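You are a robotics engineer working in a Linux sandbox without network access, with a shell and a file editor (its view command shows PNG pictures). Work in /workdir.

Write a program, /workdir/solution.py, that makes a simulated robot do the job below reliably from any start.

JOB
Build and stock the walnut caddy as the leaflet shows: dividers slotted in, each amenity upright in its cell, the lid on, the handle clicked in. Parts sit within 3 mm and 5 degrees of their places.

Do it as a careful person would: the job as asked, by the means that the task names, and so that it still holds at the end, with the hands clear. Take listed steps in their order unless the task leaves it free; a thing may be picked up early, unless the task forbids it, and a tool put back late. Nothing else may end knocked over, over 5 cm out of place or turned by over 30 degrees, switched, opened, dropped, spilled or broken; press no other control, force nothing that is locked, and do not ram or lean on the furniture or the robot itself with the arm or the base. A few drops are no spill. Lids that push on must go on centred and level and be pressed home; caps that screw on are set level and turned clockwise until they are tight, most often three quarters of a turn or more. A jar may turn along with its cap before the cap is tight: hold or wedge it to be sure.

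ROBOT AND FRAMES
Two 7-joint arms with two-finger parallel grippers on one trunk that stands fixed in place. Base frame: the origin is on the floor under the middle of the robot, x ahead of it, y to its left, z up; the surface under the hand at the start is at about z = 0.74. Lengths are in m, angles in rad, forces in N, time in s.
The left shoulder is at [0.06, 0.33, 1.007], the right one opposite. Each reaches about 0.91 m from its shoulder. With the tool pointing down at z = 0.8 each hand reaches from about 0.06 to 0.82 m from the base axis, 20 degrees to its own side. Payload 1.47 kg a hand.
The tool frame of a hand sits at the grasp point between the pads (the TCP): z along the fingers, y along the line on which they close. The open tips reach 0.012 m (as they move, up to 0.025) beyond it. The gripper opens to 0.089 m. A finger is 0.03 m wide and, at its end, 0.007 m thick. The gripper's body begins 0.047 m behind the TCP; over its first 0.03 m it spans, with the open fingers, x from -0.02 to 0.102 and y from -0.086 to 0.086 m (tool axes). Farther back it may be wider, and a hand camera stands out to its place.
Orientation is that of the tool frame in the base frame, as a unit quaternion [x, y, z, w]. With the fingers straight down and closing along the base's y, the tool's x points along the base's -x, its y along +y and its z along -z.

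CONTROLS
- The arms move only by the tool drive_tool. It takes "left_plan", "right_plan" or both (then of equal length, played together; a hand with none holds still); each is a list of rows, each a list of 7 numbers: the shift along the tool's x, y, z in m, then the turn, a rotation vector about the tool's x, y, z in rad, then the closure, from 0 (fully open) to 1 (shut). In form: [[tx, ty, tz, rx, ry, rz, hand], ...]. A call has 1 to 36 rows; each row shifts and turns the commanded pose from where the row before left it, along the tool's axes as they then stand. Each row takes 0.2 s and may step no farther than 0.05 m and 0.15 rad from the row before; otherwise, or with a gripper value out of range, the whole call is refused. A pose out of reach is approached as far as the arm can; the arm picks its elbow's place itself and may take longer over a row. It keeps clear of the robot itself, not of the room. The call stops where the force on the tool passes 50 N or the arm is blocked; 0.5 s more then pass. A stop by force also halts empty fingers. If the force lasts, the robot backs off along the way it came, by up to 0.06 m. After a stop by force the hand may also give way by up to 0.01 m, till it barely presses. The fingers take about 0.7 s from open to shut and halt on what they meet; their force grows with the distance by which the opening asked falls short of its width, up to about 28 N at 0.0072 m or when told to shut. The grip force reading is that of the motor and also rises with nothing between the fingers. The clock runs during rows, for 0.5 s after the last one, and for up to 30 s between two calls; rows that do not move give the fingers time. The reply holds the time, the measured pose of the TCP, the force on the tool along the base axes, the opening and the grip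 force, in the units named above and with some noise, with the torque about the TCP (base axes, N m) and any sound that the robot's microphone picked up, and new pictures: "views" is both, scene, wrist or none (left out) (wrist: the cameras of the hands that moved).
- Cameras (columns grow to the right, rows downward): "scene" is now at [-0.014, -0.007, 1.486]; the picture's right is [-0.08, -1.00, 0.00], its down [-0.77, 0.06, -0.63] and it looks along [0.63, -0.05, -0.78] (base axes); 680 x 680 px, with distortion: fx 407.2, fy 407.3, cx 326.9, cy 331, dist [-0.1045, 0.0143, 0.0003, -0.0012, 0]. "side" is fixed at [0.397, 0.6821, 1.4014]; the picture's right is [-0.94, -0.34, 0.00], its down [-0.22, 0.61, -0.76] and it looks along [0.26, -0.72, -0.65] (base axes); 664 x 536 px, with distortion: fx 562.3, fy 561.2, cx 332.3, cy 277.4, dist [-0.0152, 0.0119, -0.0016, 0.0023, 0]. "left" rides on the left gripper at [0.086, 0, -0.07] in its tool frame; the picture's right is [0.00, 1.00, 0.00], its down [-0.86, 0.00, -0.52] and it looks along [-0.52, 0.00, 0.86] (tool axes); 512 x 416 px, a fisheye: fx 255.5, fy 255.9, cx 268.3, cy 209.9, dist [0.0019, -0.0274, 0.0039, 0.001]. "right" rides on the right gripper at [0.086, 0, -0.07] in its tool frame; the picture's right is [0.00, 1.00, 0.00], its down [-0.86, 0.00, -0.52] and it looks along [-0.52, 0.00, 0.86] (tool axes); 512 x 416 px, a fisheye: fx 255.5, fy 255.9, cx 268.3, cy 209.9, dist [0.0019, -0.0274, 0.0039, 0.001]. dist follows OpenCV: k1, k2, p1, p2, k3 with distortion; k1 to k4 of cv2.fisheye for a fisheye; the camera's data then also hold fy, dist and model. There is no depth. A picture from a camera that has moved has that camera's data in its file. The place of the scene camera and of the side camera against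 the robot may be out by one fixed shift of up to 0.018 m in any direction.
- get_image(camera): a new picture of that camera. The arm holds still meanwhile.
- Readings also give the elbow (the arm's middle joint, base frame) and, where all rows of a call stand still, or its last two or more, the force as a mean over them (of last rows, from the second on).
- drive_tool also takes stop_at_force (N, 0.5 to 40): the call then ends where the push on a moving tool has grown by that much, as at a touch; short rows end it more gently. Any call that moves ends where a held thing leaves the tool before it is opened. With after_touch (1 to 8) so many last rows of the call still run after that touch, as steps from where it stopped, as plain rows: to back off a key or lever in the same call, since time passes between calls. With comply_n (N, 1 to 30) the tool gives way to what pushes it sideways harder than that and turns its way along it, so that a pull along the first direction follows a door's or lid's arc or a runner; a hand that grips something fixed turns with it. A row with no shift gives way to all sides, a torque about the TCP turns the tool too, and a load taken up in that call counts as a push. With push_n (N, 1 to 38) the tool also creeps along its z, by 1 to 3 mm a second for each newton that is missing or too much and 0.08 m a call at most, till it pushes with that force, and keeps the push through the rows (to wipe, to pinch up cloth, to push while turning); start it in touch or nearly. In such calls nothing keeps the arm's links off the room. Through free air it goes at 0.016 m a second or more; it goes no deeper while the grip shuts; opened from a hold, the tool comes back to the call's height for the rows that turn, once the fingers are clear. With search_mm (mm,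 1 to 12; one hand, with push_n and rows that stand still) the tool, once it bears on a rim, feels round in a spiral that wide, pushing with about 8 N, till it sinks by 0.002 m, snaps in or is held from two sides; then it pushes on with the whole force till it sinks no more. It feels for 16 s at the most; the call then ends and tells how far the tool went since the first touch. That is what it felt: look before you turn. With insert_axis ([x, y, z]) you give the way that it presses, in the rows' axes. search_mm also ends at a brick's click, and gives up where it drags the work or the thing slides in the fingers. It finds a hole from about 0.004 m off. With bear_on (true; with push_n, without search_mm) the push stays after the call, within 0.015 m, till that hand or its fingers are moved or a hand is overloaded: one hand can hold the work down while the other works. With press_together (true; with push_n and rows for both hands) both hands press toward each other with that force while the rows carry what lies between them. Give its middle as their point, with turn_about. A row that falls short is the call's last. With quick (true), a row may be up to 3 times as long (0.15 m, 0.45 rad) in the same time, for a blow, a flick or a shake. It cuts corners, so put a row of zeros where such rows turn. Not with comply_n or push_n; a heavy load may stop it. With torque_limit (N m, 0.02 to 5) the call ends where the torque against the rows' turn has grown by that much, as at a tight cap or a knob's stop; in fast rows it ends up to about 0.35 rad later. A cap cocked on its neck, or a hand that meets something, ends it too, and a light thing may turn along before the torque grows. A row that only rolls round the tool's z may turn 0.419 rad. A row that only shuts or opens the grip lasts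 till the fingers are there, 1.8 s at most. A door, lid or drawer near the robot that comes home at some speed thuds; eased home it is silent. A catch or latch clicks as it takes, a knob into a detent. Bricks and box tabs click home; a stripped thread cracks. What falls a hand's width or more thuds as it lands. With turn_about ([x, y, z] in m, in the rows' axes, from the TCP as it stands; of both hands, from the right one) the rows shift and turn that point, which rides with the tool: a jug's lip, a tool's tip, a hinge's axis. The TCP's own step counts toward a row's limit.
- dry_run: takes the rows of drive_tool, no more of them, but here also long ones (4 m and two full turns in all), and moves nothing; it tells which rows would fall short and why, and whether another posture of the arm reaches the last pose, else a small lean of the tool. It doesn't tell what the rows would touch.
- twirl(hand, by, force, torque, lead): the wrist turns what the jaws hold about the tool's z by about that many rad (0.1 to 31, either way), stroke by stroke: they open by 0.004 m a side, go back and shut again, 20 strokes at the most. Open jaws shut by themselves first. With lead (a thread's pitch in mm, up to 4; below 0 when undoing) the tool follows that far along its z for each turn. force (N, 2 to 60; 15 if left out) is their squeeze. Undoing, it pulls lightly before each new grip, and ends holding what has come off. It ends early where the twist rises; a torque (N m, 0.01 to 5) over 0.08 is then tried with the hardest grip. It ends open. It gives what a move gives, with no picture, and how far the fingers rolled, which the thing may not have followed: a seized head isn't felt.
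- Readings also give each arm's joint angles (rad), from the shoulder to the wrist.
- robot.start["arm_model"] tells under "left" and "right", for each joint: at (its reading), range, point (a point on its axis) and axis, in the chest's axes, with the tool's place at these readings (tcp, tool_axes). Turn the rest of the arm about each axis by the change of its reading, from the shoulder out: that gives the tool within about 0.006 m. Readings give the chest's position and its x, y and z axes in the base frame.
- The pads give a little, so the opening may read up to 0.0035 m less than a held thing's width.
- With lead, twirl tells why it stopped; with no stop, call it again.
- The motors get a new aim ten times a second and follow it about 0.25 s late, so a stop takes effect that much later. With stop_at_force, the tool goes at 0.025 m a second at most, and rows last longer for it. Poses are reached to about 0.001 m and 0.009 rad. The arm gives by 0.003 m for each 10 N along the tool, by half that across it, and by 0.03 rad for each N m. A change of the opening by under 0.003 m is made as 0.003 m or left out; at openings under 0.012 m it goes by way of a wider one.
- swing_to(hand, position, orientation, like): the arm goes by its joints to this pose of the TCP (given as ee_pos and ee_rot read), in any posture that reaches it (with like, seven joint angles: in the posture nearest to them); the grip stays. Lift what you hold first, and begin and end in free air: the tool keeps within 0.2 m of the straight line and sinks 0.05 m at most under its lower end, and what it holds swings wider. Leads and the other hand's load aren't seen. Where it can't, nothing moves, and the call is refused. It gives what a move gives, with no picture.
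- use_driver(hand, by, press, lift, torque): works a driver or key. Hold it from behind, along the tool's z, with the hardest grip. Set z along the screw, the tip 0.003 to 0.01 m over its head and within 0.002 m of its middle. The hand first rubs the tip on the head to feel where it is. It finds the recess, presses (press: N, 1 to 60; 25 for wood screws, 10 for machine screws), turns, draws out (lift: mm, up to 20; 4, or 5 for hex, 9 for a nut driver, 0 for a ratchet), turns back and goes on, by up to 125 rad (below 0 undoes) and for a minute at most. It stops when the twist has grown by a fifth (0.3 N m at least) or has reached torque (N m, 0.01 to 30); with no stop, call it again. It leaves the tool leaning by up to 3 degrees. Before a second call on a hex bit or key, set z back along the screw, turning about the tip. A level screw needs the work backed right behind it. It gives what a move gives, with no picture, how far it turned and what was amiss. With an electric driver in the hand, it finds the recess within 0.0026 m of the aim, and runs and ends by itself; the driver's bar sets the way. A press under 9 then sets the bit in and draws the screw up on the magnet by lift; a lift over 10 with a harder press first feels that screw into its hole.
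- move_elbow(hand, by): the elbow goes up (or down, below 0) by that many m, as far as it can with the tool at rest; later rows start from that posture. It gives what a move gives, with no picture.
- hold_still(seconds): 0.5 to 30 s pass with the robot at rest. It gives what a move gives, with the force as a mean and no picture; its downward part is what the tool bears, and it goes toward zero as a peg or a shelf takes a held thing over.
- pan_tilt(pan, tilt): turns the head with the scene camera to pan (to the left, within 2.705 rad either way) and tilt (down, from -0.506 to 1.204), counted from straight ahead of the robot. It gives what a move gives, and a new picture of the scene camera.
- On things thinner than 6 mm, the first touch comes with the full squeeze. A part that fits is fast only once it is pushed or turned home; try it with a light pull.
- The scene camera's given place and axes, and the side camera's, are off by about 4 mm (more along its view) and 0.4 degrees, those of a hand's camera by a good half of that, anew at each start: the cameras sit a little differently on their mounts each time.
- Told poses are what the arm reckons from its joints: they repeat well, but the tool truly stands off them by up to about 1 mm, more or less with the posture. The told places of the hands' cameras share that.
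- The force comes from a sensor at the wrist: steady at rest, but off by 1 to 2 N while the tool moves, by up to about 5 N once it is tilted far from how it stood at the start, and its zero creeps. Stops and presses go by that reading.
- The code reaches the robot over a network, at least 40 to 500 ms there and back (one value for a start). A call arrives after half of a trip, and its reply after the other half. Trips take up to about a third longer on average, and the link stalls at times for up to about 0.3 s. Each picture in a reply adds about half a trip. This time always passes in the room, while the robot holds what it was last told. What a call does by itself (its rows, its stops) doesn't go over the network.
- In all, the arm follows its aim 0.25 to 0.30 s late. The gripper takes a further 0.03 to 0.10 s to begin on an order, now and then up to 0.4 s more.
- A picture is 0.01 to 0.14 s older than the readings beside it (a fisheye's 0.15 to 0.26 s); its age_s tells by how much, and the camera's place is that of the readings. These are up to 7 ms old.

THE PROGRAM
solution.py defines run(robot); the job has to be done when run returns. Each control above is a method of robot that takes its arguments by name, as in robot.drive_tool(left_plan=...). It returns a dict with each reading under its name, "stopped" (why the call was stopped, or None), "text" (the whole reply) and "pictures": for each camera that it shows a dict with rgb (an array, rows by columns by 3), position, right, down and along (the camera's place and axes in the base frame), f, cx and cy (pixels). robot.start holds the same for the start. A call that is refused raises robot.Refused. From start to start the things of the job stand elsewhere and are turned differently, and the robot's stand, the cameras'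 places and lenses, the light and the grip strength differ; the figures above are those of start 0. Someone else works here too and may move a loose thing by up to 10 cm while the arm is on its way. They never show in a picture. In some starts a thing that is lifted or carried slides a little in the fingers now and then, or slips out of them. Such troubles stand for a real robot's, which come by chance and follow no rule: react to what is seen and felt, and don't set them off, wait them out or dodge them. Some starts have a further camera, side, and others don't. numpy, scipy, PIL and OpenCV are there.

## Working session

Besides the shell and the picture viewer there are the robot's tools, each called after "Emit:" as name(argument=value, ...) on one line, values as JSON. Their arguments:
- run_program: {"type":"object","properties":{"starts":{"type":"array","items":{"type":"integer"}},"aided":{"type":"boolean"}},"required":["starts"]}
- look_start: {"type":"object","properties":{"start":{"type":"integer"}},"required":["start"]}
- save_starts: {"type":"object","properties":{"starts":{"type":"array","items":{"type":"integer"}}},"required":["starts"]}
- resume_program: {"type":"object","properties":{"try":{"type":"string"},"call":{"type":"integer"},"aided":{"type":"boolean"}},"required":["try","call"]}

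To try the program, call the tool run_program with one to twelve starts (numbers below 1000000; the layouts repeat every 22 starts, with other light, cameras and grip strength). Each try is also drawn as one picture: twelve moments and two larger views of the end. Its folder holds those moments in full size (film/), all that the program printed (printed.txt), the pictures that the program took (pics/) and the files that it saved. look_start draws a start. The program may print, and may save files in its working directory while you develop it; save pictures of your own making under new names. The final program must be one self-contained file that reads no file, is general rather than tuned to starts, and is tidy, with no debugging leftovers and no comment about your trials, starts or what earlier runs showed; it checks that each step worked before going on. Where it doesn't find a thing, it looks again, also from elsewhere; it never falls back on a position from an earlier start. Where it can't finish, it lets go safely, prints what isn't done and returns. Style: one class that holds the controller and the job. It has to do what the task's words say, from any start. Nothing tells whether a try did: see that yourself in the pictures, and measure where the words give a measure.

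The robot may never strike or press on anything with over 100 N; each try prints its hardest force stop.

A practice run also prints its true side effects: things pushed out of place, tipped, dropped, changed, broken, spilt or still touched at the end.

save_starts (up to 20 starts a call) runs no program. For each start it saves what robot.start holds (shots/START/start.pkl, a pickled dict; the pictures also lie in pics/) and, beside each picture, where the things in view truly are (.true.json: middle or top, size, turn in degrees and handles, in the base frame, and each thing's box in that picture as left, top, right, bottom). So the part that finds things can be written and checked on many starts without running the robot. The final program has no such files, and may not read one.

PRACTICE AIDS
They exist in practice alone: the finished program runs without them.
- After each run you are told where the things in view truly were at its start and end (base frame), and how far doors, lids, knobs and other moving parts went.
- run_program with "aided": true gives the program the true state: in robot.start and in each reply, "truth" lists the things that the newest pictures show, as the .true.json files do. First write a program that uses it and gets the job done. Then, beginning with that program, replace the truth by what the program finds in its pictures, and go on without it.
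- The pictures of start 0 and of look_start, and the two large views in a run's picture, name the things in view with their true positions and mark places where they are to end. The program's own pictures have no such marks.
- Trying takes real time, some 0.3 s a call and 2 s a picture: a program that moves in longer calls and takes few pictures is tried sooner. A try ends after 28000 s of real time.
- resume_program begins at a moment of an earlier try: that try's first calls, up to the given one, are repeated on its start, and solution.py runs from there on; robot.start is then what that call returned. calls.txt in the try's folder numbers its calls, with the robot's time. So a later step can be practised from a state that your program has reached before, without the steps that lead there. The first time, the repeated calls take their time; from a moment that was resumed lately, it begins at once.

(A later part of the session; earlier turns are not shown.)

```bash
cd /workdir && grep -B6 -A7 '#412 ' runs/027_start69/log.txt | sed -E 's/T \[[^]]*\]//' | cut -c1-330; echo; sed -n '/plan lid/,/mark lid/p' runs/027_start69/log.txt | grep -E 'lid|grip' | cut -c1-140 | head -8; echo;  sed -n '/plan foot soak/,/plan foot soak aside/p' runs/027_start108/log.txt | grep -v '^  #' | cut -c1-140; echo; sed -n '/plan lid/,/find lid/p' runs/027_start108/log.txt | grep -E 'lid|grip|^  #' | tail -12 | sed -E 's/T \[[^]]*\]//' | cut -c1-200
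```

```text
  #405 t840 drive r [0.3859, -0.2837, 0.7964] e[-0.4 -0.1 0.5|-3 -1 -3] F [-0.5, 0.3, -0.3]  gap 0.0307 27.8   
  #406 t843 drive r [0.3412, -0.0543, 0.7961] e[-0.9 0.3 0.2|5 -3 0] F [-0.7, 0.2, -0.5]  gap 0.0307 28.0   
   load right 1 shift [ 1.   0.4 20.3] turn [-0.   6.9  0.1] [0.45 1.08]
  #408 t848 swing l [0.335, 0.0672, 1.0302]  F [0.4, 0.0, -0.1]  gap 0.0432 0.1   
  #409 t851 drive l [0.3288, 0.0734, 0.9018] e[-0.4 -0.1 -0.4|-0 0 -1] F [0.3, -0.2, -0.1]  gap 0.0888 0.1   
  #411 t854 drive l [0.335, 0.0671, 1.0298] e[-0.1 -0.8 -0.2|-0 0 -1] F [0.4, -0.3, -0.1]  gap 0.0888 0.0   
  #412 t856 swing l [0.5147, 0.3157, 1.1577]  F [0.3, 4.9, 1.9]  gap 0.0888 0.0 stopped (right hand): the held thing left the tool; the commanded pose is now the measured one stopped (right hand): the held thing left the tool; the commanded pose is now the measured one [0.195, -0.656, -0.319, 2.599, -1.175, -0.012, -2.005]
  #413 t858 swing l [0.4006, 0.4195, 1.0296]  F [0.5, 0.3, 0.2]  gap 0.0888 0.1   
   tray left [0.5564 0.0544 0.7516] tilt 0.0 az -30 yaw -0.1 0.83
   load left 1 shift [ 3.1  0.1 -3.2] turn [0. 0. 0.] [0.22 0.25]
  #414 t860 drive r [0.3409, -0.053, 0.8017] e[1.5 3.1 7.5|10 -6 0] F [0.3, 0.3, 2.6]  gap 0.0 21.9   
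  #415 t862 drive r [0.3406, -0.0542, 0.8604] e[-0.5 -0.9 -1.3|-0 -0 2] F [-1.0, 0.2, 0.0]  gap 0.0 21.9   
  #416 t868 drive r [0.331, -0.0507, 0.8855] e[-0.4 -0.4 -1.9|-1 -2 1] F [-0.9, 0.3, 0.3]  gap 0.0888 0.0   
  #418 t871 drive r [0.3359, -0.0341, 0.8859] e[-0.4 -0.9 -1.5|-0 -3 0] F [-0.8, 0.3, 0.2]  gap 0.0888 0.0   

 plan lid home l (sl0 w0.7 r13.7)>(sl0 w0.7 r7.0) c0.1 g22
   track lid [0.4096 0.1510 0.7395] tilt 0.0 az 122 yaw -0.0 1.15 moved [-0.5  0.4  0. ]
   grip 0.0 22.7 [ 0.1 -0.2  0. ] [ 0.3794  0.2474 -0.1036]
   find lid 3 [0.4137 0.2412 0.7393] tilt 0.0 az -130 yaw -0.0 1.22
   misfit lid 280.9 0.0
   misfit lid 281.1 0.0
 plan lid home l (sl0 w1.0 r11.4)>(sl0 w0.9 r7.0) c0.4 g22
   track lid [0.4133 0.2411 0.7399] tilt 0.1 az -136 yaw -0.0 1.11 moved [-0.4 -0.1  0. ]

 plan foot soak home r (sl0 w2.9 r22.4)>(sl0 w3.0 r0.4) c0.2 g22
   track foot soak [0.5697 -0.1787 0.7519] tilt 0.1 az 85 yaw 0.0 0.8 moved [ 0.1  0.2 -0. ]
   marks 3.235315 None
   grip 0.0376 28.3 [-0.5  0.   2.3] [-0.4135 -0.3053  0.4548]
   tray right [0.5588 0.0043 0.7529] tilt 0.0 az -52 yaw 0.1 0.85
   load right 1 shift [ 0.1  0.2 -0.3] turn [-0.1 -0.8 -0. ] [0.72 0.71]
   in [0. 0. 0.] [ 0.6 -0.1 -0.7]
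 OFF foot soak
   tray right [0.5584 0.0046 0.7530] tilt 0.0 az -51 yaw 0.0 0.88
   track foot soak [0.5092 -0.0215 0.7629] tilt 0.1 az 111 yaw -135.2 0.9 moved [-0.   0.2  0. ]
   marks 3.2441993 None
== mark foot soak call 434 t961 cpu 104
   misfit lid 270.1 55.8
   tray left [0.5577 0.0054 0.7515] tilt 0.0 az -51 yaw -0.0 0.78
   tray left [0.5577 0.0051 0.7514] tilt 0.0 az -48 yaw -0.1 0.87
   tray right [0.5585 0.0048 0.7525] tilt 0.0 az -38 yaw -0.0 0.82
   tray right [0.5587 0.0048 0.7529] tilt 0.0 az -45 yaw -0.0 0.9
   tray left [0.5577 0.0054 0.7515] tilt 0.0 az -45 yaw 0.0 0.79
   tray left [0.5579 0.0050 0.7522] tilt 0.0 az -46 yaw -0.1 0.85
   tray right [0.5584 0.0048 0.7527] tilt 0.0 az -41 yaw -0.0 0.82
   tray right [0.5587 0.0048 0.7530] tilt 0.0 az -50 yaw -0.0 0.9
   track mouth rinse [0.6067 0.0837 0.7627] tilt 0.1 az 151 yaw 0.2 1.17 moved [-0.1  0.3  0.3]
   misfit mouth rinse 4.3 0.1
   track hair balm [0.6119 0.0339 0.7629] tilt 0.0 az 94 yaw -15.1 1.18 moved [1.7 0.3 0.3]
   misfit hair balm 3.5 0.0
   track bath foam [0.6106 -0.0222 0.7631] tilt 0.3 az -70 yaw 15.1 1.19 moved [ 0.3 -0.  -0.9]
   misfit bath foam 1.1 0.3
   track hand cream [0.6115 -0.0765 0.7631] tilt 0.0 az -21 yaw -29.9 0.96 moved [2.  0.1 1.4]
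   misfit hand cream 3.4 0.0
   track sewing kit [0.5556 0.0811 0.7624] tilt 0.1 az -147 yaw 4.1 1.16 moved [-0.4 -0.  -0.4]
   marks 7.105075 None
   misfit sewing kit 3.6 4.1
   track shoe sponge [0.5591 0.0338 0.7627] tilt 0.1 az 148 yaw -86.4 0.94 moved [ 0.  -0.1  0.2]
   marks 15.102387 None
   misfit shoe sponge 3.1 3.6
   track cotton buds [0.5579 -0.0214 0.7628] tilt 0.0 az -101 yaw -172.4 1.18 moved [ 1.8 -1.4 -0.2]
   marks 7.3912272 None
   misfit cotton buds 0.8 7.7
   track shaving foam [0.5593 -0.0725 0.7625] tilt 0.2 az -33 yaw -90.6 1.21 moved [ 0.1 -0.1 -0.4]
   marks 2.8045554 None
   misfit shaving foam 1.0 0.6
   track face scrub [0.5091 0.0800 0.7623] tilt 0.3 az 169 yaw 15.0 1.21 moved [ 0.2  0.1 -0.8]
   marks 3.7453804 None
   misfit face scrub 3.5 0.3
   track body butter [0.5077 0.0279 0.7622] tilt 0.2 az -22 yaw -135.2 1.15 moved [0.9 0.2 0.8]
   marks 2.3638074 None
   misfit body butter 3.2 0.2
   track foot soak [0.5095 -0.0221 0.7624] tilt 0.1 az 93 yaw -135.2 1.08 moved [ 0.1 -0.9 -0.4]
   marks 2.7750669 None
   misfit foot soak 3.0 0.1
   track cream jar [0.5058 -0.0739 0.7629] tilt 0.3 az 179 yaw 0.1 1.21 moved [ 0.5 -0.2 -1.2]
   marks 4.5058813 None
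   misfit cream jar 1.1 0.3
   misfit mouth rinse 4.3 0.1
 plan mouth rinse nudge l (sl0 w1.5 r13.4)>(sl0 w1.5 r14.8) c0.1 g22
   tray left [0.5577 0.0047 0.7519] tilt 0.0 az -44 yaw -0.1 0.87
   grip 0.0208 27.8 [-0.2 -0.6 -0.4] [-0.0297 -0.392   0.6479]
   tray left [0.5574 0.0048 0.7518] tilt 0.0 az -46 yaw -0.1 0.84
   track mouth rinse [0.6090 0.0830 0.7628] tilt 0.2 az -163 yaw 60.5 1.01 moved [-0.6 -0.1 -0. ]
   misfit mouth rinse 0.9 0.2
== mark mouth rinse call 457 t1015 cpu 107
   misfit hair balm 3.5 0.0
 plan hair balm nudge l (sl0 w0.8 r9.9)>(sl0 w0.8 r13.0) c0.0 g14
   tray left [0.5576 0.0054 0.7515] tilt 0.0 az -46 yaw -0.1 0.82
   grip 0.0204 28.1 [-0.1 -0.1  0. ] [-0.5161 -0.0848  0.5962]
   tray left [0.5575 0.0055 0.7513] tilt 0.0 az -45 yaw -0.0 0.81
   track hair balm [0.6095 0.0308 0.7617] tilt 0.1 az -135 yaw 15.1 1.07 moved [-0.1 -0.5  0. ]
   misfit hair balm 0.7 0.1
== mark hair balm call 466 t1031 cpu 108
   misfit hand cream 3.4 0.0
 plan hand cream nudge r (sl0 w0.7 r14.5)>(sl0 w0.7 r11.3) c0.0 g22
   tray right [0.5585 0.0044 0.7522] tilt 0.0 az -46 yaw -0.1 0.79
   grip 0.0208 27.8 [0.4 0.8 0.1] [ 0.6442 -0.1781  0.4621]
   tray right [0.5583 0.0045 0.7528] tilt 0.0 az -47 yaw -0.0 0.82
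   track hand cream [0.6110 -0.0747 0.7619] tilt 0.2 az 177 yaw -15.0 0.99 moved [ 1.2 -1.1  0. ]
   misfit hand cream 1.4 0.2
== mark hand cream call 477 t1052 cpu 108
   misfit sewing kit 3.6 4.1
 plan sewing kit nudge l (sl0 w2.1 r0.4)>(sl0 w2.0 r0.7) c0.1 g14
   tray left [0.5574 0.0044 0.7522] tilt 0.0 az -46 yaw 0.0 0.87
   grip 0.0356 10.9 [ 0.2 -0.6 -0.5] [0.1625 0.2255 0.4683]
   tray left [0.5573 0.0050 0.7518] tilt 0.0 az -47 yaw 0.1 0.82
   track sewing kit [0.5566 0.0827 0.7623] tilt 0.3 az 160 yaw 89.4 1.04 moved [-0.3 -0.3 -0. ]
   marks 8.395296 None
   misfit sewing kit 0.9 0.7
== mark sewing kit call 488 t1074 cpu 109
   misfit shoe sponge 3.1 3.6
 plan shoe sponge nudge l (sl0 w2.2 r1.2)>(sl0 w2.1 r1.4) c0.1 g7
   tray left [0.5574 0.0052 0.7518] tilt 0.0 az -44 yaw -0.1 0.88
   grip 0.0356 11.6 [-0.1 -0.7 -0.4] [ 0.2381 -0.2646  0.0928]
   tray left [0.5575 0.0053 0.7516] tilt 0.0 az -43 yaw -0.0 0.83
   track shoe sponge [0.5567 0.0306 0.7616] tilt 0.1 az 145 yaw 89.8 0.88 moved [-0.1 -0.5  0. ]
   marks 17.798174 None
   misfit shoe sponge 1.1 0.2
== mark shoe sponge call 497 t1089 cpu 110
   misfit cotton buds 0.8 7.7
 plan cotton buds nudge r (sl0 w2.0 r1.4)>(sl0 w2.1 r1.5) c0.1 g7
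   tray right [0.5585 0.0049 0.7527] tilt 0.0 az -45 yaw 0.0 0.88
   grip 0.0356 9.3 [0.3 0.6 0. ] [ 0.4162 -0.2186 -0.3042]
   tray right [0.5586 0.0046 0.7528] tilt 0.0 az -46 yaw 0.0 0.84
   track cotton buds [0.5583 -0.0215 0.7617] tilt 0.3 az 162 yaw -89.8 1.02 moved [-0.3 -0.1  0. ]
   marks 7.3985553 None
   misfit cotton buds 0.6 0.3
== mark cotton buds call 508 t1112 cpu 111
   misfit face scrub 3.5 0.3
 plan face scrub nudge l (sl0 w1.0 r0.2)>(sl0 w1.0 r2.5) c0.1 g7
   tray left [0.5577 0.0053 0.7518] tilt 0.0 az -48 yaw -0.0 0.82
   grip 0.0372 27.5 [-0.1 -0.2 -0.4] [-0.13    0.1691  0.003 ]
   tray left [0.5578 0.0051 0.7513] tilt 0.0 az -47 yaw -0.0 0.82
   track face scrub [0.5052 0.0829 0.7623] tilt 0.2 az 158 yaw 29.9 1.02 moved [-0.8 -0.3 -0. ]
   marks 3.4852781 None
   misfit face scrub 0.9 0.2
== mark face scrub call 519 t1135 cpu 112
   misfit body butter 3.2 0.2
 plan body butter nudge r (sl10 w1.5 r0.6)>(sl10 w1.5 r1.8) c0.4 g7
   tray right [0.5592 0.0051 0.7517] tilt 0.0 az -49 yaw -0.0 0.78
   find body butter 3 [0.5067 0.0283 0.7612] tilt 0.1 az -153 yaw -0.0 1.08
   marks 2.6877556 None
   misfit body butter 2.9 0.1
 plan body butter nudge l (sl0 w3.0 r2.1)>(sl0 w2.9 r1.5) c0.2 g7
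   tray left [0.5577 0.0052 0.7515] tilt 0.0 az -48 yaw -0.0 0.87
   grip 0.0372 27.9 [-0.1 -0.7 -0.3] [-2.2174  0.3981 -0.0348]
   tray left [0.5578 0.0051 0.7514] tilt 0.0 az -48 yaw -0.0 0.86
   track body butter [0.5070 0.0296 0.7616] tilt 0.2 az -138 yaw 134.7 1.02 moved [ 0.9 -0.9  0. ]
   marks 2.7106938 None
   misfit body butter 2.0 0.2
== mark body butter call 543 t1187 cpu 118
   misfit foot soak 3.0 0.1
 plan foot soak aside l (sl0 w1.7 r1.7)>(sl0 w1.7 r30.0) c0.6 g7
 plan foot soak home r (sl0 w1.2 r30.0)>(sl0 w1.4 r1.7) c0.1 g22
   track foot soak [0.3832 -0.0508 0.7408] tilt 0.1 az 105 yaw 0.0 0.84 moved [-0.3 -0.9 -0. ]
   marks 1.7227876 None
   grip 0.038 27.5 [ 0.5  0.  -0.2] [ 0.2835  0.0707 -0.276 ]
   tray right [0.5586 0.0057 0.7519] tilt 0.0 az -50 yaw 0.0 0.71
   load right 1 shift [ 0.  -0.1  0.7] turn [-0.1  1.5  0. ] [0.67 0.66]
   in [0. 0. 0.] [0.9 0.2 1.3]
   tray right [0.5586 0.0052 0.7525] tilt 0.0 az -49 yaw -0.0 0.79
   track foot soak [0.5065 -0.0203 0.7620] tilt 0.1 az 61 yaw -45.1 0.81 moved [ 0.1  0.3 -0. ]
   marks 1.9822372 None
   misfit foot soak 0.6 0.1
== mark foot soak call 574 t1263 cpu 131
   misfit lid 269.4 55.8
   tray left [0.5577 0.0053 0.7515] tilt 0.0 az -49 yaw -0.0 0.8
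   tray left [0.5579 0.0055 0.7513] tilt 0.0 az -47 yaw -0.1 0.88
   tray right [0.5588 0.0051 0.7526] tilt 0.0 az -45 yaw 0.0 0.81
   tray right [0.5587 0.0045 0.7529] tilt 0.0 az -49 yaw -0.0 0.89
   tray left [0.5577 0.0052 0.7515] tilt 0.0 az -50 yaw -0.0 0.8
   tray left [0.5582 0.0054 0.7521] tilt 0.0 az -49 yaw -0.1 0.83
   tray right [0.5588 0.0051 0.7528] tilt 0.0 az -49 yaw 0.0 0.81
   tray right [0.5587 0.0045 0.7529] tilt 0.0 az -51 yaw -0.0 0.89
   track mouth rinse [0.6110 0.0830 0.7628] tilt 0.2 az -177 yaw 60.5 1.18 moved [ 0.9  0.2 -1.1]
   misfit mouth rinse 0.5 0.2
   track hair balm [0.6119 0.0299 0.7629] tilt 0.1 az -113 yaw 15.1 1.2 moved [ 1.3 -0.  -0.4]
   misfit hair balm 1.4 0.1
   track bath foam [0.6105 -0.0223 0.7630] tilt 0.3 az -68 yaw 15.1 1.23 moved [-0.1  0.1 -0. ]
   misfit bath foam 1.1 0.3
   track hand cream [0.6106 -0.0749 0.7632] tilt 0.1 az -155 yaw -15.0 0.99 moved [-0.8 -0.2  1.2]
   misfit hand cream 1.4 0.1
   track sewing kit [0.5578 0.0827 0.7624] tilt 0.2 az 169 yaw 89.8 1.18 moved [-0.2  0.4 -1.1]
   marks 6.921994 None
   misfit sewing kit 1.1 0.2
   track shoe sponge [0.5590 0.0300 0.7628] tilt 0.2 az 131 yaw 89.4 0.88 moved [ 1.1  0.2 -0.1]
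   marks 15.423524 None
   misfit shoe sponge 0.5 0.6
   track cotton buds [0.5582 -0.0214 0.7628] tilt 0.2 az 162 yaw -90.2 1.22 moved [-0.2  0.1  1.1]
   marks 7.19221 None
   misfit cotton buds 0.6 0.3
   track shaving foam [0.5594 -0.0727 0.7624] tilt 0.2 az -44 yaw -90.6 1.19 moved [ 0.1 -0.  -0. ]
   marks 3.0732908 None
   misfit shaving foam 1.0 0.6
   track face scrub [0.5070 0.0828 0.7623] tilt 0.2 az 157 yaw 29.9 1.2 moved [ 0.9  0.6 -1.6]
   marks 3.968038 None
   misfit face scrub 0.4 0.2
   track body butter [0.5078 0.0291 0.7623] tilt 0.2 az -143 yaw 134.8 1.15 moved [-0.1  0.1 -0.7]
   marks 2.4754374 None
   misfit body butter 1.9 0.2
   track foot soak [0.5063 -0.0202 0.7622] tilt 0.1 az 67 yaw -45.0 1.08 moved [-0.2  0.7 -0.1]
   marks 2.579388 None
   misfit foot soak 1.4 0.1
   track cream jar [0.5060 -0.0742 0.7627] tilt 0.3 az -177 yaw 0.2 1.23 moved [ 0.1 -0.1 -0.2]
   marks 4.33932 None
   misfit cream jar 1.1 0.3
   misfit lid 270.1 55.8
 plan lid home r (sl36 w1.8 r3.7)>(sl20 w1.7 r7.0) c1.3 g7
   track lid [0.4644 0.2113 0.7637] tilt 55.9 az -78 yaw -78.4 0.89 moved [0.2 7.8 0. ]
   misfit lid 277.5 55.9
   tray left [0.5576 0.0054 0.7516] tilt 0.0 az -49 yaw -0.1 0.81
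   tray left [0.5576 0.0054 0.7515] tilt 0.0 az -47 yaw -0.1 0.89
   tray right [0.5587 0.0050 0.7525] tilt 0.0 az -42 yaw 0.1 0.82
   tray right [0.5587 0.0044 0.7530] tilt 0.0 az -47 yaw -0.1 0.9
   tray left [0.5576 0.0054 0.7517] tilt 0.0 az -47 yaw -0.1 0.82
   tray left [0.5579 0.0053 0.7523] tilt 0.0 az -48 yaw -0.1 0.84
   tray right [0.5587 0.0051 0.7528] tilt 0.0 az -46 yaw 0.1 0.82
   tray right [0.5587 0.0044 0.7531] tilt 0.0 az -51 yaw -0.1 0.89
   track mouth rinse [0.6111 0.0829 0.7629] tilt 0.1 az 174 yaw 60.5 1.18 moved [ 0.  0. -0.]
   misfit mouth rinse 0.6 0.1
   track hair balm [0.6119 0.0296 0.7630] tilt 0.1 az -100 yaw 15.1 1.17 moved [-0.  -0.1 -0. ]
   misfit hair balm 1.4 0.1
   track bath foam [0.6104 -0.0226 0.7632] tilt 0.2 az -64 yaw 15.0 1.21 moved [-0.1 -0.1  0. ]
   misfit bath foam 1.1 0.2
   track hand cream [0.6104 -0.0750 0.7634] tilt 0.1 az -133 yaw -15.0 1.0 moved [-0.1  0.1  0.1]
   misfit hand cream 1.4 0.1
   track sewing kit [0.5578 0.0826 0.7623] tilt 0.1 az -174 yaw 89.9 1.19 moved [ 0.   0.1 -0.1]
   marks 6.575434 None
   misfit sewing kit 1.0 0.1
   track shoe sponge [0.5590 0.0300 0.7631] tilt 0.2 az 126 yaw 89.3 0.87 moved [-0.1  0.   0.2]
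   marks 15.4061575 None
   misfit shoe sponge 0.4 0.7
   track cotton buds [0.5579 -0.0214 0.7630] tilt 0.2 az 172 yaw -90.4 1.23 moved [-0.3  0.1  0.1]
   marks 7.1297197 None
   misfit cotton buds 0.8 0.4
   track shaving foam [0.5592 -0.0728 0.7626] tilt 0.2 az -61 yaw -90.9 1.2 moved [-0.   0.   0.1]
   marks 3.0448813 None
   misfit shaving foam 1.0 0.9
   track face scrub [0.5072 0.0828 0.7622] tilt 0.2 az 156 yaw 29.9 1.17 moved [ 0.1  0.  -0.2]
   marks 3.959656 None
   misfit face scrub 0.6 0.2
   track body butter [0.5078 0.0291 0.7623] tilt 0.2 az -137 yaw 134.7 1.15 moved [-0.   0.  -0.1]
   marks 2.448584 None
   misfit body butter 1.8 0.2
   track foot soak [0.5063 -0.0203 0.7623] tilt 0.1 az 52 yaw -45.1 1.1 moved [ 0.  -0.1 -0. ]
   marks 2.6094036 None
   misfit foot soak 1.3 0.1
   track cream jar [0.5058 -0.0742 0.7628] tilt 0.3 az -177 yaw 0.1 1.25 moved [-0.  0. -0.]
   marks 4.518543 None
   misfit cream jar 1.1 0.3
   misfit lid 277.5 55.9
 plan lid home l (sl36 w5.5 r3.7)>(sl20 w5.3 r7.0) c1.6 g7
   track lid [0.4626 0.2120 0.7637] tilt 55.9 az -75 yaw -75.1 0.79 moved [-1.8  0.7  0. ]
   grip 0.0 22.2 [ 0.4 -2.2  4.5] [ 0.5716 -1.4296  2.3933]
   find lid 3 [0.4648 0.2046 0.7520] tilt 0.1 az -115 yaw -0.0 1.19
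   misfit lid 281.8 0.1
   tray left [0.5577 0.0054 0.7517] tilt 0.0 az -47 yaw 0.0 0.82
   tray left [0.5577 0.0053 0.7514] tilt 0.0 az -46 yaw -0.1 0.89
   tray right [0.5588 0.0049 0.7526] tilt 0.0 az -41 yaw 0.1 0.81
   tray right [0.5588 0.0045 0.7529] tilt 0.0 az -45 yaw -0.0 0.89
   tray left [0.5577 0.0054 0.7517] tilt 0.0 az -45 yaw 0.0 0.82
   tray left [0.5579 0.0052 0.7521] tilt 0.0 az -45 yaw -0.1 0.86
   tray right [0.5588 0.0049 0.7528] tilt 0.0 az -43 yaw 0.1 0.81
   tray right [0.5588 0.0045 0.7530] tilt 0.0 az -48 yaw -0.0 0.89
   track mouth rinse [0.6112 0.0829 0.7629] tilt 0.1 az 165 yaw 60.5 1.17 moved [ 0.1 -0.1  0. ]
   misfit mouth rinse 0.6 0.1
   track hair balm [0.6119 0.0297 0.7630] tilt 0.1 az -83 yaw 15.1 1.16 moved [-0.1 -0.   0.1]
   misfit hair balm 1.4 0.1
   track bath foam [0.6106 -0.0225 0.7631] tilt 0.2 az -60 yaw 15.1 1.22 moved [ 0.1 -0.  -0. ]
   misfit bath foam 1.1 0.2
   track hand cream [0.6105 -0.0749 0.7633] tilt 0.1 az -94 yaw -15.0 0.99 moved [-0.  0. -0.]
   misfit hand cream 1.4 0.1
   track sewing kit [0.5578 0.0827 0.7624] tilt 0.1 az -139 yaw 89.7 1.17 moved [-0.1  0.   0.1]
   marks 6.8169146 None
   misfit sewing kit 1.1 0.2
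   track shoe sponge [0.5589 0.0299 0.7630] tilt 0.2 az 120 yaw 89.5 0.89 moved [-0.1 -0.1 -0. ]
   marks 15.655995 None
   misfit shoe sponge 0.5 0.5
   track cotton buds [0.5581 -0.0214 0.7630] tilt 0.1 az 174 yaw -90.4 1.22 moved [ 0.1 -0.   0. ]
   marks 7.1016617 None
   misfit cotton buds 0.7 0.4
   track shaving foam [0.5594 -0.0728 0.7626] tilt 0.1 az -82 yaw -90.8 1.21 moved [ 0.1 -0.   0. ]
   marks 3.1569884 None
   misfit shaving foam 1.0 0.7
   track face scrub [0.5072 0.0829 0.7621] tilt 0.3 az 154 yaw 29.9 1.18 moved [0.  0.1 0. ]
   marks 4.01527 None
   misfit face scrub 0.6 0.3
   track body butter [0.5079 0.0290 0.7624] tilt 0.1 az -125 yaw 134.7 1.15 moved [ 0.  -0.   0.1]
   marks 2.4660513 None
   misfit body butter 1.9 0.1
   track foot soak [0.5064 -0.0202 0.7623] tilt 0.1 az 28 yaw -45.1 1.09 moved [0.  0.1 0.1]
   marks 2.7308214 None
   misfit foot soak 1.4 0.1
   track cream jar [0.5059 -0.0742 0.7627] tilt 0.3 az -176 yaw 0.1 1.22 moved [-0.  0.  0.]
   marks 4.322852 None
   misfit cream jar 1.2 0.3
   misfit lid 281.8 0.1
 plan lid home l (sl0 w0.8 r14.0)>(sl0 w0.7 r7.0) c0.4 g22
   track lid [0.4642 0.2044 0.7528] tilt 0.1 az -130 yaw -0.0 1.02 moved [-0.6 -0.2  0. ]
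   grip 0.0148 28.6 [ 0.  -1.  -0.4] [ 0.024   0.2393 -0.0675]
   tray left [0.5573 0.0054 0.7526] tilt 0.0 az -44 yaw -0.0 0.81
   load left 1 shift [-0.6  0.1  0.1] turn [ 0.  -0.7 -0. ] [0.68 0.67]
   in [0. 0. 0.] [ 0.4 -0.6  0. ]
 OFF lid
   tray left [0.5574 0.0053 0.7522] tilt 0.0 az -43 yaw -0.0 0.86
   track lid [0.5083 -0.0724 0.7993] tilt 0.3 az -179 yaw 0.5 0.97 moved [-0.2  0.1  0. ]
== mark lid call 645 t1435 cpu 143
   misfit handle 267.5 0.1
   tray left [0.5578 0.0054 0.7515] tilt 0.0 az -41 yaw -0.0 0.8
   tray left [0.5577 0.0055 0.7514] tilt 0.0 az -39 yaw -0.1 0.88
   tray right [0.5587 0.0049 0.7525] tilt 0.0 az -35 yaw 0.0 0.81
   tray right [0.5587 0.0048 0.7529] tilt 0.0 az -40 yaw -0.1 0.9
   tray left [0.5577 0.0054 0.7517] tilt 0.0 az -41 yaw -0.0 0.79
   tray left [0.5580 0.0054 0.7523] tilt 0.0 az -40 yaw -0.1 0.84
   tray right [0.5586 0.0049 0.7527] tilt 0.0 az -38 yaw 0.0 0.8
   tray right [0.5587 0.0048 0.7530] tilt 0.0 az -44 yaw -0.1 0.9
   track mouth rinse [0.6111 0.0833 0.7627] tilt 0.2 az 161 yaw 60.5 1.2 moved [-0.1  0.  -0.1]
   misfit mouth rinse 0.6 0.2
   track hair balm [0.6118 0.0300 0.7628] tilt 0.1 az -55 yaw 15.1 1.17 moved [-0.   0.  -0.1]
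   misfit hair balm 1.4 0.1
   track bath foam [0.6105 -0.0222 0.7631] tilt 0.2 az -59 yaw 15.0 1.2 moved [-0.  0. -0.]
   misfit bath foam 1.1 0.2
   track hand cream [0.6103 -0.0745 0.7633] tilt 0.1 az -71 yaw -15.0 1.0 moved [-0.1  0.   0. ]
   misfit hand cream 1.4 0.1
   track sewing kit [0.5578 0.0831 0.7623] tilt 0.1 az -113 yaw 89.3 1.18 moved [ 0.   0.  -0.1]
   marks 5.4397583 None
   misfit sewing kit 1.0 0.6
   track shoe sponge [0.5589 0.0303 0.7630] tilt 0.3 az 115 yaw 89.4 0.89 moved [ 0.   0.1 -0. ]
   marks 15.594533 None
   misfit shoe sponge 0.4 0.6
   track cotton buds [0.5580 -0.0211 0.7629] tilt 0.1 az 179 yaw -90.2 1.21 moved [ 0.  0. -0.]
   marks 7.211535 None
   misfit cotton buds 0.7 0.2
   track shaving foam [0.5594 -0.0723 0.7625] tilt 0.1 az -88 yaw -90.7 1.21 moved [ 0.   0.1 -0. ]
   marks 2.736393 None
   misfit shaving foam 1.1 0.7
   track face scrub [0.5071 0.0832 0.7621] tilt 0.3 az 155 yaw 29.9 1.2 moved [-0.  -0.1  0.1]
   marks 3.764504 None
   misfit face scrub 0.5 0.3
   track body butter [0.5077 0.0295 0.7623] tilt 0.1 az -110 yaw 134.7 1.14 moved [-0.1  0.1 -0. ]
   marks 2.3657398 None
   misfit body butter 1.7 0.1
   track foot soak [0.5063 -0.0198 0.7623] tilt 0.1 az 34 yaw -45.1 1.09 moved [-0.  0. -0.]
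   marks 2.682962 None
   misfit foot soak 1.4 0.1
   track lid [0.5096 -0.0728 0.7999] tilt 0.3 az 168 yaw 0.4 1.1 moved [ 0.1  0.  -0.1]
   misfit lid 2.9 0.3
   misfit lid 2.9 0.3
 plan lid nudge l (sl0 w0.7 r6.9)>(sl0 w0.7 r6.8) c0.4 g22
   tray left [0.5574 0.0058 0.7525] tilt 0.0 az -39 yaw -0.0 0.84
   grip 0.0148 27.5 [ 0.1 -0.6 -0.4] [-0.012  -0.2608  0.4184]
   tray left [0.5575 0.0054 0.7521] tilt 0.0 az -37 yaw -0.0 0.83
   track lid [0.5048 -0.0722 0.7995] tilt 0.5 az -166 yaw 0.5 0.97 moved [-0.2  0.6  0. ]
   misfit lid 0.8 0.5
== mark lid call 666 t1481 cpu 147
   misfit handle 267.4 0.1
   tray left [0.5578 0.0055 0.7513] tilt 0.0 az -36 yaw -0.0 0.81
   tray left [0.5578 0.0054 0.7515] tilt 0.0 az -32 yaw -0.1 0.87
   tray right [0.5589 0.0050 0.7525] tilt 0.0 az -29 yaw 0.0 0.82
   tray right [0.5586 0.0044 0.7529] tilt 0.0 az -35 yaw -0.0 0.89
   tray left [0.5577 0.0053 0.7516] tilt 0.0 az -36 yaw -0.0 0.8
   tray left [0.5580 0.0053 0.7521] tilt 0.0 az -34 yaw -0.1 0.89
   tray right [0.5588 0.0050 0.7527] tilt 0.0 az -34 yaw 0.0 0.81
   tray right [0.5586 0.0044 0.7530] tilt 0.0 az -40 yaw -0.0 0.9
   track mouth rinse [0.6111 0.0829 0.7629] tilt 0.2 az 156 yaw 60.5 1.2 moved [ 0.1 -0.   0.1]
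   misfit mouth rinse 0.6 0.2
   track hair balm [0.6115 0.0297 0.7630] tilt 0.2 az -23 yaw 15.1 1.19 moved [-0.2  0.   0.1]
   misfit hair balm 1.2 0.2
   track bath foam [0.6104 -0.0226 0.7631] tilt 0.2 az -44 yaw 15.1 1.21 moved [-0.1 -0.   0. ]
   misfit bath foam 1.1 0.2
   track hand cream [0.6104 -0.0749 0.7633] tilt 0.1 az -61 yaw -15.0 0.98 moved [ 0.1  0.  -0. ]
   misfit hand cream 1.4 0.1
   track sewing kit [0.5576 0.0827 0.7624] tilt 0.1 az -70 yaw 89.8 1.18 moved [-0.1  0.1  0.1]
   marks 5.2619233 None
   misfit sewing kit 1.1 0.2
   track shoe sponge [0.5588 0.0298 0.7629] tilt 0.3 az 118 yaw 89.4 0.86 moved [ 0.  -0.1 -0.1]
   marks 14.964254 None
   misfit shoe sponge 0.5 0.6
   track cotton buds [0.5580 -0.0213 0.7630] tilt 0.1 az -168 yaw -90.2 1.21 moved [0.  0.1 0.1]
   marks 7.0889626 None
   misfit cotton buds 0.7 0.2
   track shaving foam [0.5594 -0.0727 0.7625] tilt 0.1 az -89 yaw -90.4 1.2 moved [ 0.  0. -0.]
   marks 2.7368948 None
   misfit shaving foam 1.2 0.4
   track face scrub [0.5070 0.0828 0.7622] tilt 0.3 az 154 yaw 29.9 1.2 moved [-0.  0. -0.]
   marks 3.955791 None
   misfit face scrub 0.6 0.3
   track body butter [0.5076 0.0290 0.7624] tilt 0.1 az -76 yaw 134.7 1.15 moved [ 0.  -0.1  0. ]
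   marks 2.420551 None
   misfit body butter 1.8 0.1
   track foot soak [0.5062 -0.0201 0.7624] tilt 0.1 az 41 yaw -45.1 1.08 moved [-0.   0.1  0.1]
   marks 2.665595 None
   misfit foot soak 1.5 0.1
   track lid [0.5063 -0.0730 0.8000] tilt 0.5 az -173 yaw 0.6 1.14 moved [ 0.4  0.2 -0.4]
   misfit lid 0.7 0.5
   misfit handle 267.2 0.1
 plan handle home l (sl12 w1.8 r30.0)>(sl12 w2.2 r30.0) c0.8 g22
   track handle [0.7552 0.1845 0.7517] tilt 0.1 az -25 yaw 90.0 1.03 moved [-0.3 -0.4  0. ]
   grip 0.0172 28.5 [ 0.  -0.5 -0.7] [0.4271 0.2684 0.7014]
   tray left [0.5580 0.0054 0.7524] tilt 0.0 az -34 yaw 0.0 0.85
   tray right [0.5589 0.0048 0.7524] tilt 0.0 az -33 yaw 0.0 0.9
   tray right [0.5582 0.0046 0.7521] tilt 0.0 az -34 yaw 0.1 0.85
   load right 2 shift [-0.4  0.7 -0.4] turn [ 0.2  0.  -0.1] [1.12 1.12]
   in [0. 0. 0.] [ 0.7 -0.4  2.1]
   click 1 left -0.0003737129335514844
   misfit handle 0.0 0.0
== mark handle call 702 t1568 cpu 152
   tray left [0.5580 0.0053 0.7517] tilt 0.0 az -35 yaw -0.0 0.83
   tray left [0.5576 0.0052 0.7516] tilt 0.0 az -32 yaw -0.1 0.88
   tray right [0.5592 0.0047 0.7528] tilt 0.0 az -30 yaw 0.0 0.86
   tray right [0.5590 0.0042 0.7531] tilt 0.0 az -34 yaw -0.1 0.88
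   tray left [0.5578 0.0053 0.7518] tilt 0.0 az -37 yaw -0.0 0.85
   tray left [0.5579 0.0052 0.7523] tilt 0.0 az -34 yaw -0.1 0.85
   tray right [0.5590 0.0047 0.7529] tilt 0.0 az -34 yaw 0.0 0.86
   tray right [0.5590 0.0042 0.7531] tilt 0.0 az -37 yaw -0.0 0.88
   track mouth rinse [0.6113 0.0826 0.7630] tilt 0.2 az 160 yaw 60.5 1.23 moved [-0.2 -0.1 -0. ]
   misfit mouth rinse 0.5 0.2
   track hair balm [0.6120 0.0296 0.7631] tilt 0.2 az -41 yaw 15.1 1.2 moved [ 0.1  0.1 -0. ]
   misfit hair balm 1.3 0.2
   track bath foam [0.6108 -0.0230 0.7632] tilt 0.1 az -37 yaw 15.1 1.24 moved [ 0.  -0.2 -0. ]
   misfit bath foam 1.2 0.1
   track hand cream [0.6108 -0.0752 0.7633] tilt 0.1 az -52 yaw -15.0 0.85 moved [ 0.  -0.  -0.2]
   misfit hand cream 1.4 0.1
   track sewing kit [0.5580 0.0824 0.7626] tilt 0.1 az -84 yaw 89.2 1.2 moved [ 0.1 -0.1  0.1]
   marks 3.9214084 None
   misfit sewing kit 1.0 0.7
   track shoe sponge [0.5591 0.0295 0.7628] tilt 0.2 az 127 yaw 89.0 0.84 moved [-0.1 -0.1 -0.2]
   marks 17.51034 None
   misfit shoe sponge 0.6 1.0
   track cotton buds [0.5580 -0.0215 0.7631] tilt 0.2 az -146 yaw -89.8 1.22 moved [-0.3  0.1 -0. ]
   marks 7.764415 None
   misfit cotton buds 1.1 0.3
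   track shaving foam [0.5597 -0.0730 0.7627] tilt 0.2 az -68 yaw -90.6 1.21 moved [ 0.  -0.1  0.1]
   marks 2.740308 None
   misfit shaving foam 1.1 0.6
   track face scrub [0.5074 0.0823 0.7623] tilt 0.4 az 168 yaw 29.9 1.17 moved [-0.  -0.3 -0. ]
   marks 4.6100616 None
   misfit face scrub 0.3 0.4
   track body butter [0.5077 0.0285 0.7626] tilt 0.1 az -150 yaw 134.7 1.08 moved [-0.3 -0.3  0.1]
   marks 2.2385497 None
   misfit body butter 1.9 0.1
   track foot soak [0.5063 -0.0202 0.7624] tilt 0.1 az 79 yaw -45.1 0.99 moved [-0.3  0.1 -0.1]
   marks 2.955876 None
   misfit foot soak 1.8 0.1
   track lid [0.5067 -0.0732 0.8000] tilt 0.5 az -178 yaw 0.5 1.11 moved [ 0.   0.  -0.1]
   misfit lid 0.7 0.5
== end 756 1670.5 155.835279522

  #738 t1641 swing l [0.5953, 0.2604, 1.0302]  F [0.0, -0.6, -0.3]  gap 0.0888 0.1   
  #739 t1643 drive l [0.6003, 0.2602, 1.0296] e[0.3 0.2 -0.4|-3 4 -2] F [0.0, -0.7, -0.2]  gap 0.0888 0.1   
  #741 t1646 drive l [0.5595, 0.0199, 1.0298] e[-0.5 -0.1 -0.2|4 2 2] F [0.0, -0.6, -0.4]  gap 0.0888 0.1   
  #743 t1649 drive l [0.3196, -0.0204, 1.0304] e[-0.4 -0.4 0.4|4 2 2] F [0.1, -0.7, -0.4]  gap 0.0888 0.0   
  #745 t1652 swing l [0.3994, 0.4205, 1.0296]  F [0.2, -0.7, -0.2]  gap 0.0888 0.1   
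  #746 t1654 swing r [0.4401, -0.3162, 1.0299]  F [-0.1, 0.0, -0.1]  gap 0.0888 0.0   
  #747 t1656 drive r [0.3396, -0.3198, 1.0299] e[-0.4 0.2 -0.1|-0 -2 -4] F [-0.2, 0.1, -0.2]  gap 0.0888 0.1   
  #749 t1659 swing r [0.5953, -0.2604, 1.0297]  F [-0.2, 0.3, -0.4]  gap 0.0888 0.1   
  #750 t1661 drive r [0.5999, -0.2596, 1.0301] e[-0.1 0.4 0.1|-4 1 1] F [-0.1, 0.2, -0.2]  gap 0.0888 0.0   
  #752 t1664 drive r [0.5595, -0.02, 1.0295] e[-0.5 -0.0 -0.5|-4 2 0] F [-0.1, 0.0, -0.2]  gap 0.0888 0.0   
  #754 t1668 drive r [0.3192, 0.0199, 1.0304] e[-0.8 -0.1 0.4|-4 2 0] F [-0.1, 0.1, -0.1]  gap 0.0888 0.0   
  #756 t1670 swing r [0.3992, -0.42, 1.0296]  F [0.0, 0.0, -0.2]  gap 0.0888 0.2   
```

View /workdir/v/a.png

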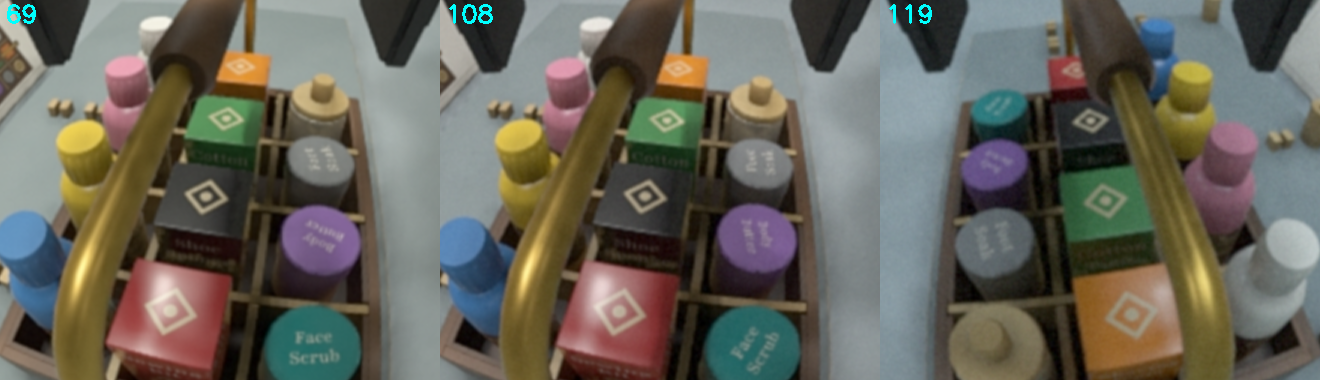

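```bash
cd /workdir && ls && ls -la src && wc -l src/* && cat build.sh && grep -n "log(\|self.mark(\|def mark\|def log" src/[0-8]*.py | cut -c1-200 | head -100
```

```text
__pycache__
base.py
build.sh
cam.py
col.py
dev.py
devwrap.py
drop.py
e1.py
ed.py
ends.py
ev.py
ev.sh
ev2.py
fin.py
k.py
lg.sh
lgf.sh
m1.py
m10.py
m11.py
m2.py
m3.py
m4.py
m5.py
m6.py
m7.py
m8.py
m9.py
mkcol.sh
mont.py
pics
plantest.py
runs
samples.py
shots
solution.py
src
src_v5
src_v6
src_v7
start0
t.py
t2.py
t3.py
th.sh
tr.py
train.py
v
total 144
drwxr-xr-x  2 agent agent  4096 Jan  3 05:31 .
drwxr-xr-x 12 agent agent  4096 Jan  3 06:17 ..
-rw-r--r--  1 agent agent   365 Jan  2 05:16 00_head.py
-rw-r--r--  1 agent agent   804 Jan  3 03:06 03_const.py
-rw-r--r--  1 agent agent  3407 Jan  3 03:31 05_colours.py
-rw-r--r--  1 agent agent  9153 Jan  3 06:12 10_math.py
-rw-r--r--  1 agent agent 17758 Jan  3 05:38 20_shapes.py
-rw-r--r--  1 agent agent 18503 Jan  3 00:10 30_vision.py
-rw-r--r--  1 agent agent 11160 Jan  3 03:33 50_class.py
-rw-r--r--  1 agent agent 17058 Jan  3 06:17 55_look.py
-rw-r--r--  1 agent agent  7363 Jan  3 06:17 60_plan.py
-rw-r--r--  1 agent agent 14409 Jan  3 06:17 65_carry.py
-rw-r--r--  1 agent agent  5512 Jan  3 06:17 70_job.py
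-rw-r--r--  1 agent agent   926 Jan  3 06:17 75_finish.py
-rw-r--r--  1 agent agent    49 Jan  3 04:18 80_run.py
    15 src/00_head.py
    27 src/03_const.py
    51 src/05_colours.py
   223 src/10_math.py
   362 src/20_shapes.py
   371 src/30_vision.py
   228 src/50_class.py
   305 src/55_look.py
   128 src/60_plan.py
   262 src/65_carry.py
   105 src/70_job.py
    21 src/75_finish.py
     4 src/80_run.py
  2102 total
#!/bin/sh
# build.sh main.py [try call]
cd /workdir
cat src/[0-8]*.py devwrap.py $1 > solution.py
if [ -n "$2" ]; then echo "RESUME=('$2',$3)" >> solution.py; fi
python -m py_compile solution.py && echo built
src/30_vision.py:75:    logs = np.log(image + 4)
src/30_vision.py:95:    return tones(image) - np.float32([0, 0, np.log(124)])
src/30_vision.py:359:            logs = np.log(view.image.mean(2) + 4)
src/30_vision.py:368:    log("   marks", own, other)
src/55_look.py:76:        log("calibrate", hand, len(views), support)
src/55_look.py:96:        log("leaflet", apply(invert(self.station), frame[:3, 3]), desc(frame), support)
src/55_look.py:161:            log("   find", thing.name, len(views), desc(best[0]), round(best[1], 2))
src/55_look.py:231:        log("   track", thing.name, desc(frame), round(score, 2), "moved", ((frame - thing.pose)[:3, 3] / MM).round(1))
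src/55_look.py:251:                    log("   missing", thing.name, agreement([view], thing, thing.pose, offsets).max())
src/55_look.py:261:        log("   tray", view.hand, desc(frame), round(support, 2))
src/55_look.py:301:        log("   locate tray", desc(frame), support)
src/65_carry.py:12:            log("   grip", self.gap(hand), self.reading[hand + "_finger_force"], self.force(hand), (self.tool_pose(hand) - goal)[:3, 3] / MM)
src/65_carry.py:46:        log(" relay", pd(plan))
src/65_carry.py:76:        log("   load", views[0].hand, len(views), "shift", ((apply(invert(here) @ frame, thing.shape.middle) - apply(thing.grip, thing.shape.middle)) / MM).round(1),
src/65_carry.py:119:            log("   in", (offset / MM).round(1), ((thing.pose - target)[:3, 3] / MM).round(1))
src/65_carry.py:159:        log("   click", self.snaps - snaps, fast, self.height_over(self.handle, target))
src/65_carry.py:179:                    log("   tipping", aside, round(tipping, 2))
src/65_carry.py:185:            log("   slot", across, way, ((thing.pose - target)[:3, 3] / MM).round(1))
src/65_carry.py:241:        log(" plan", thing.name, plan.purpose, pd(plan))
src/70_job.py:19:        log("   misfit", thing.name, round(offset / MM, 1), round(angle / DEG, 1))
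src/70_job.py:80:                self.mark(thing.name)
src/70_job.py:90:            log(" NO PLAN", thing.name)
src/75_finish.py:18:                log(__import__("traceback").format_exc())
```

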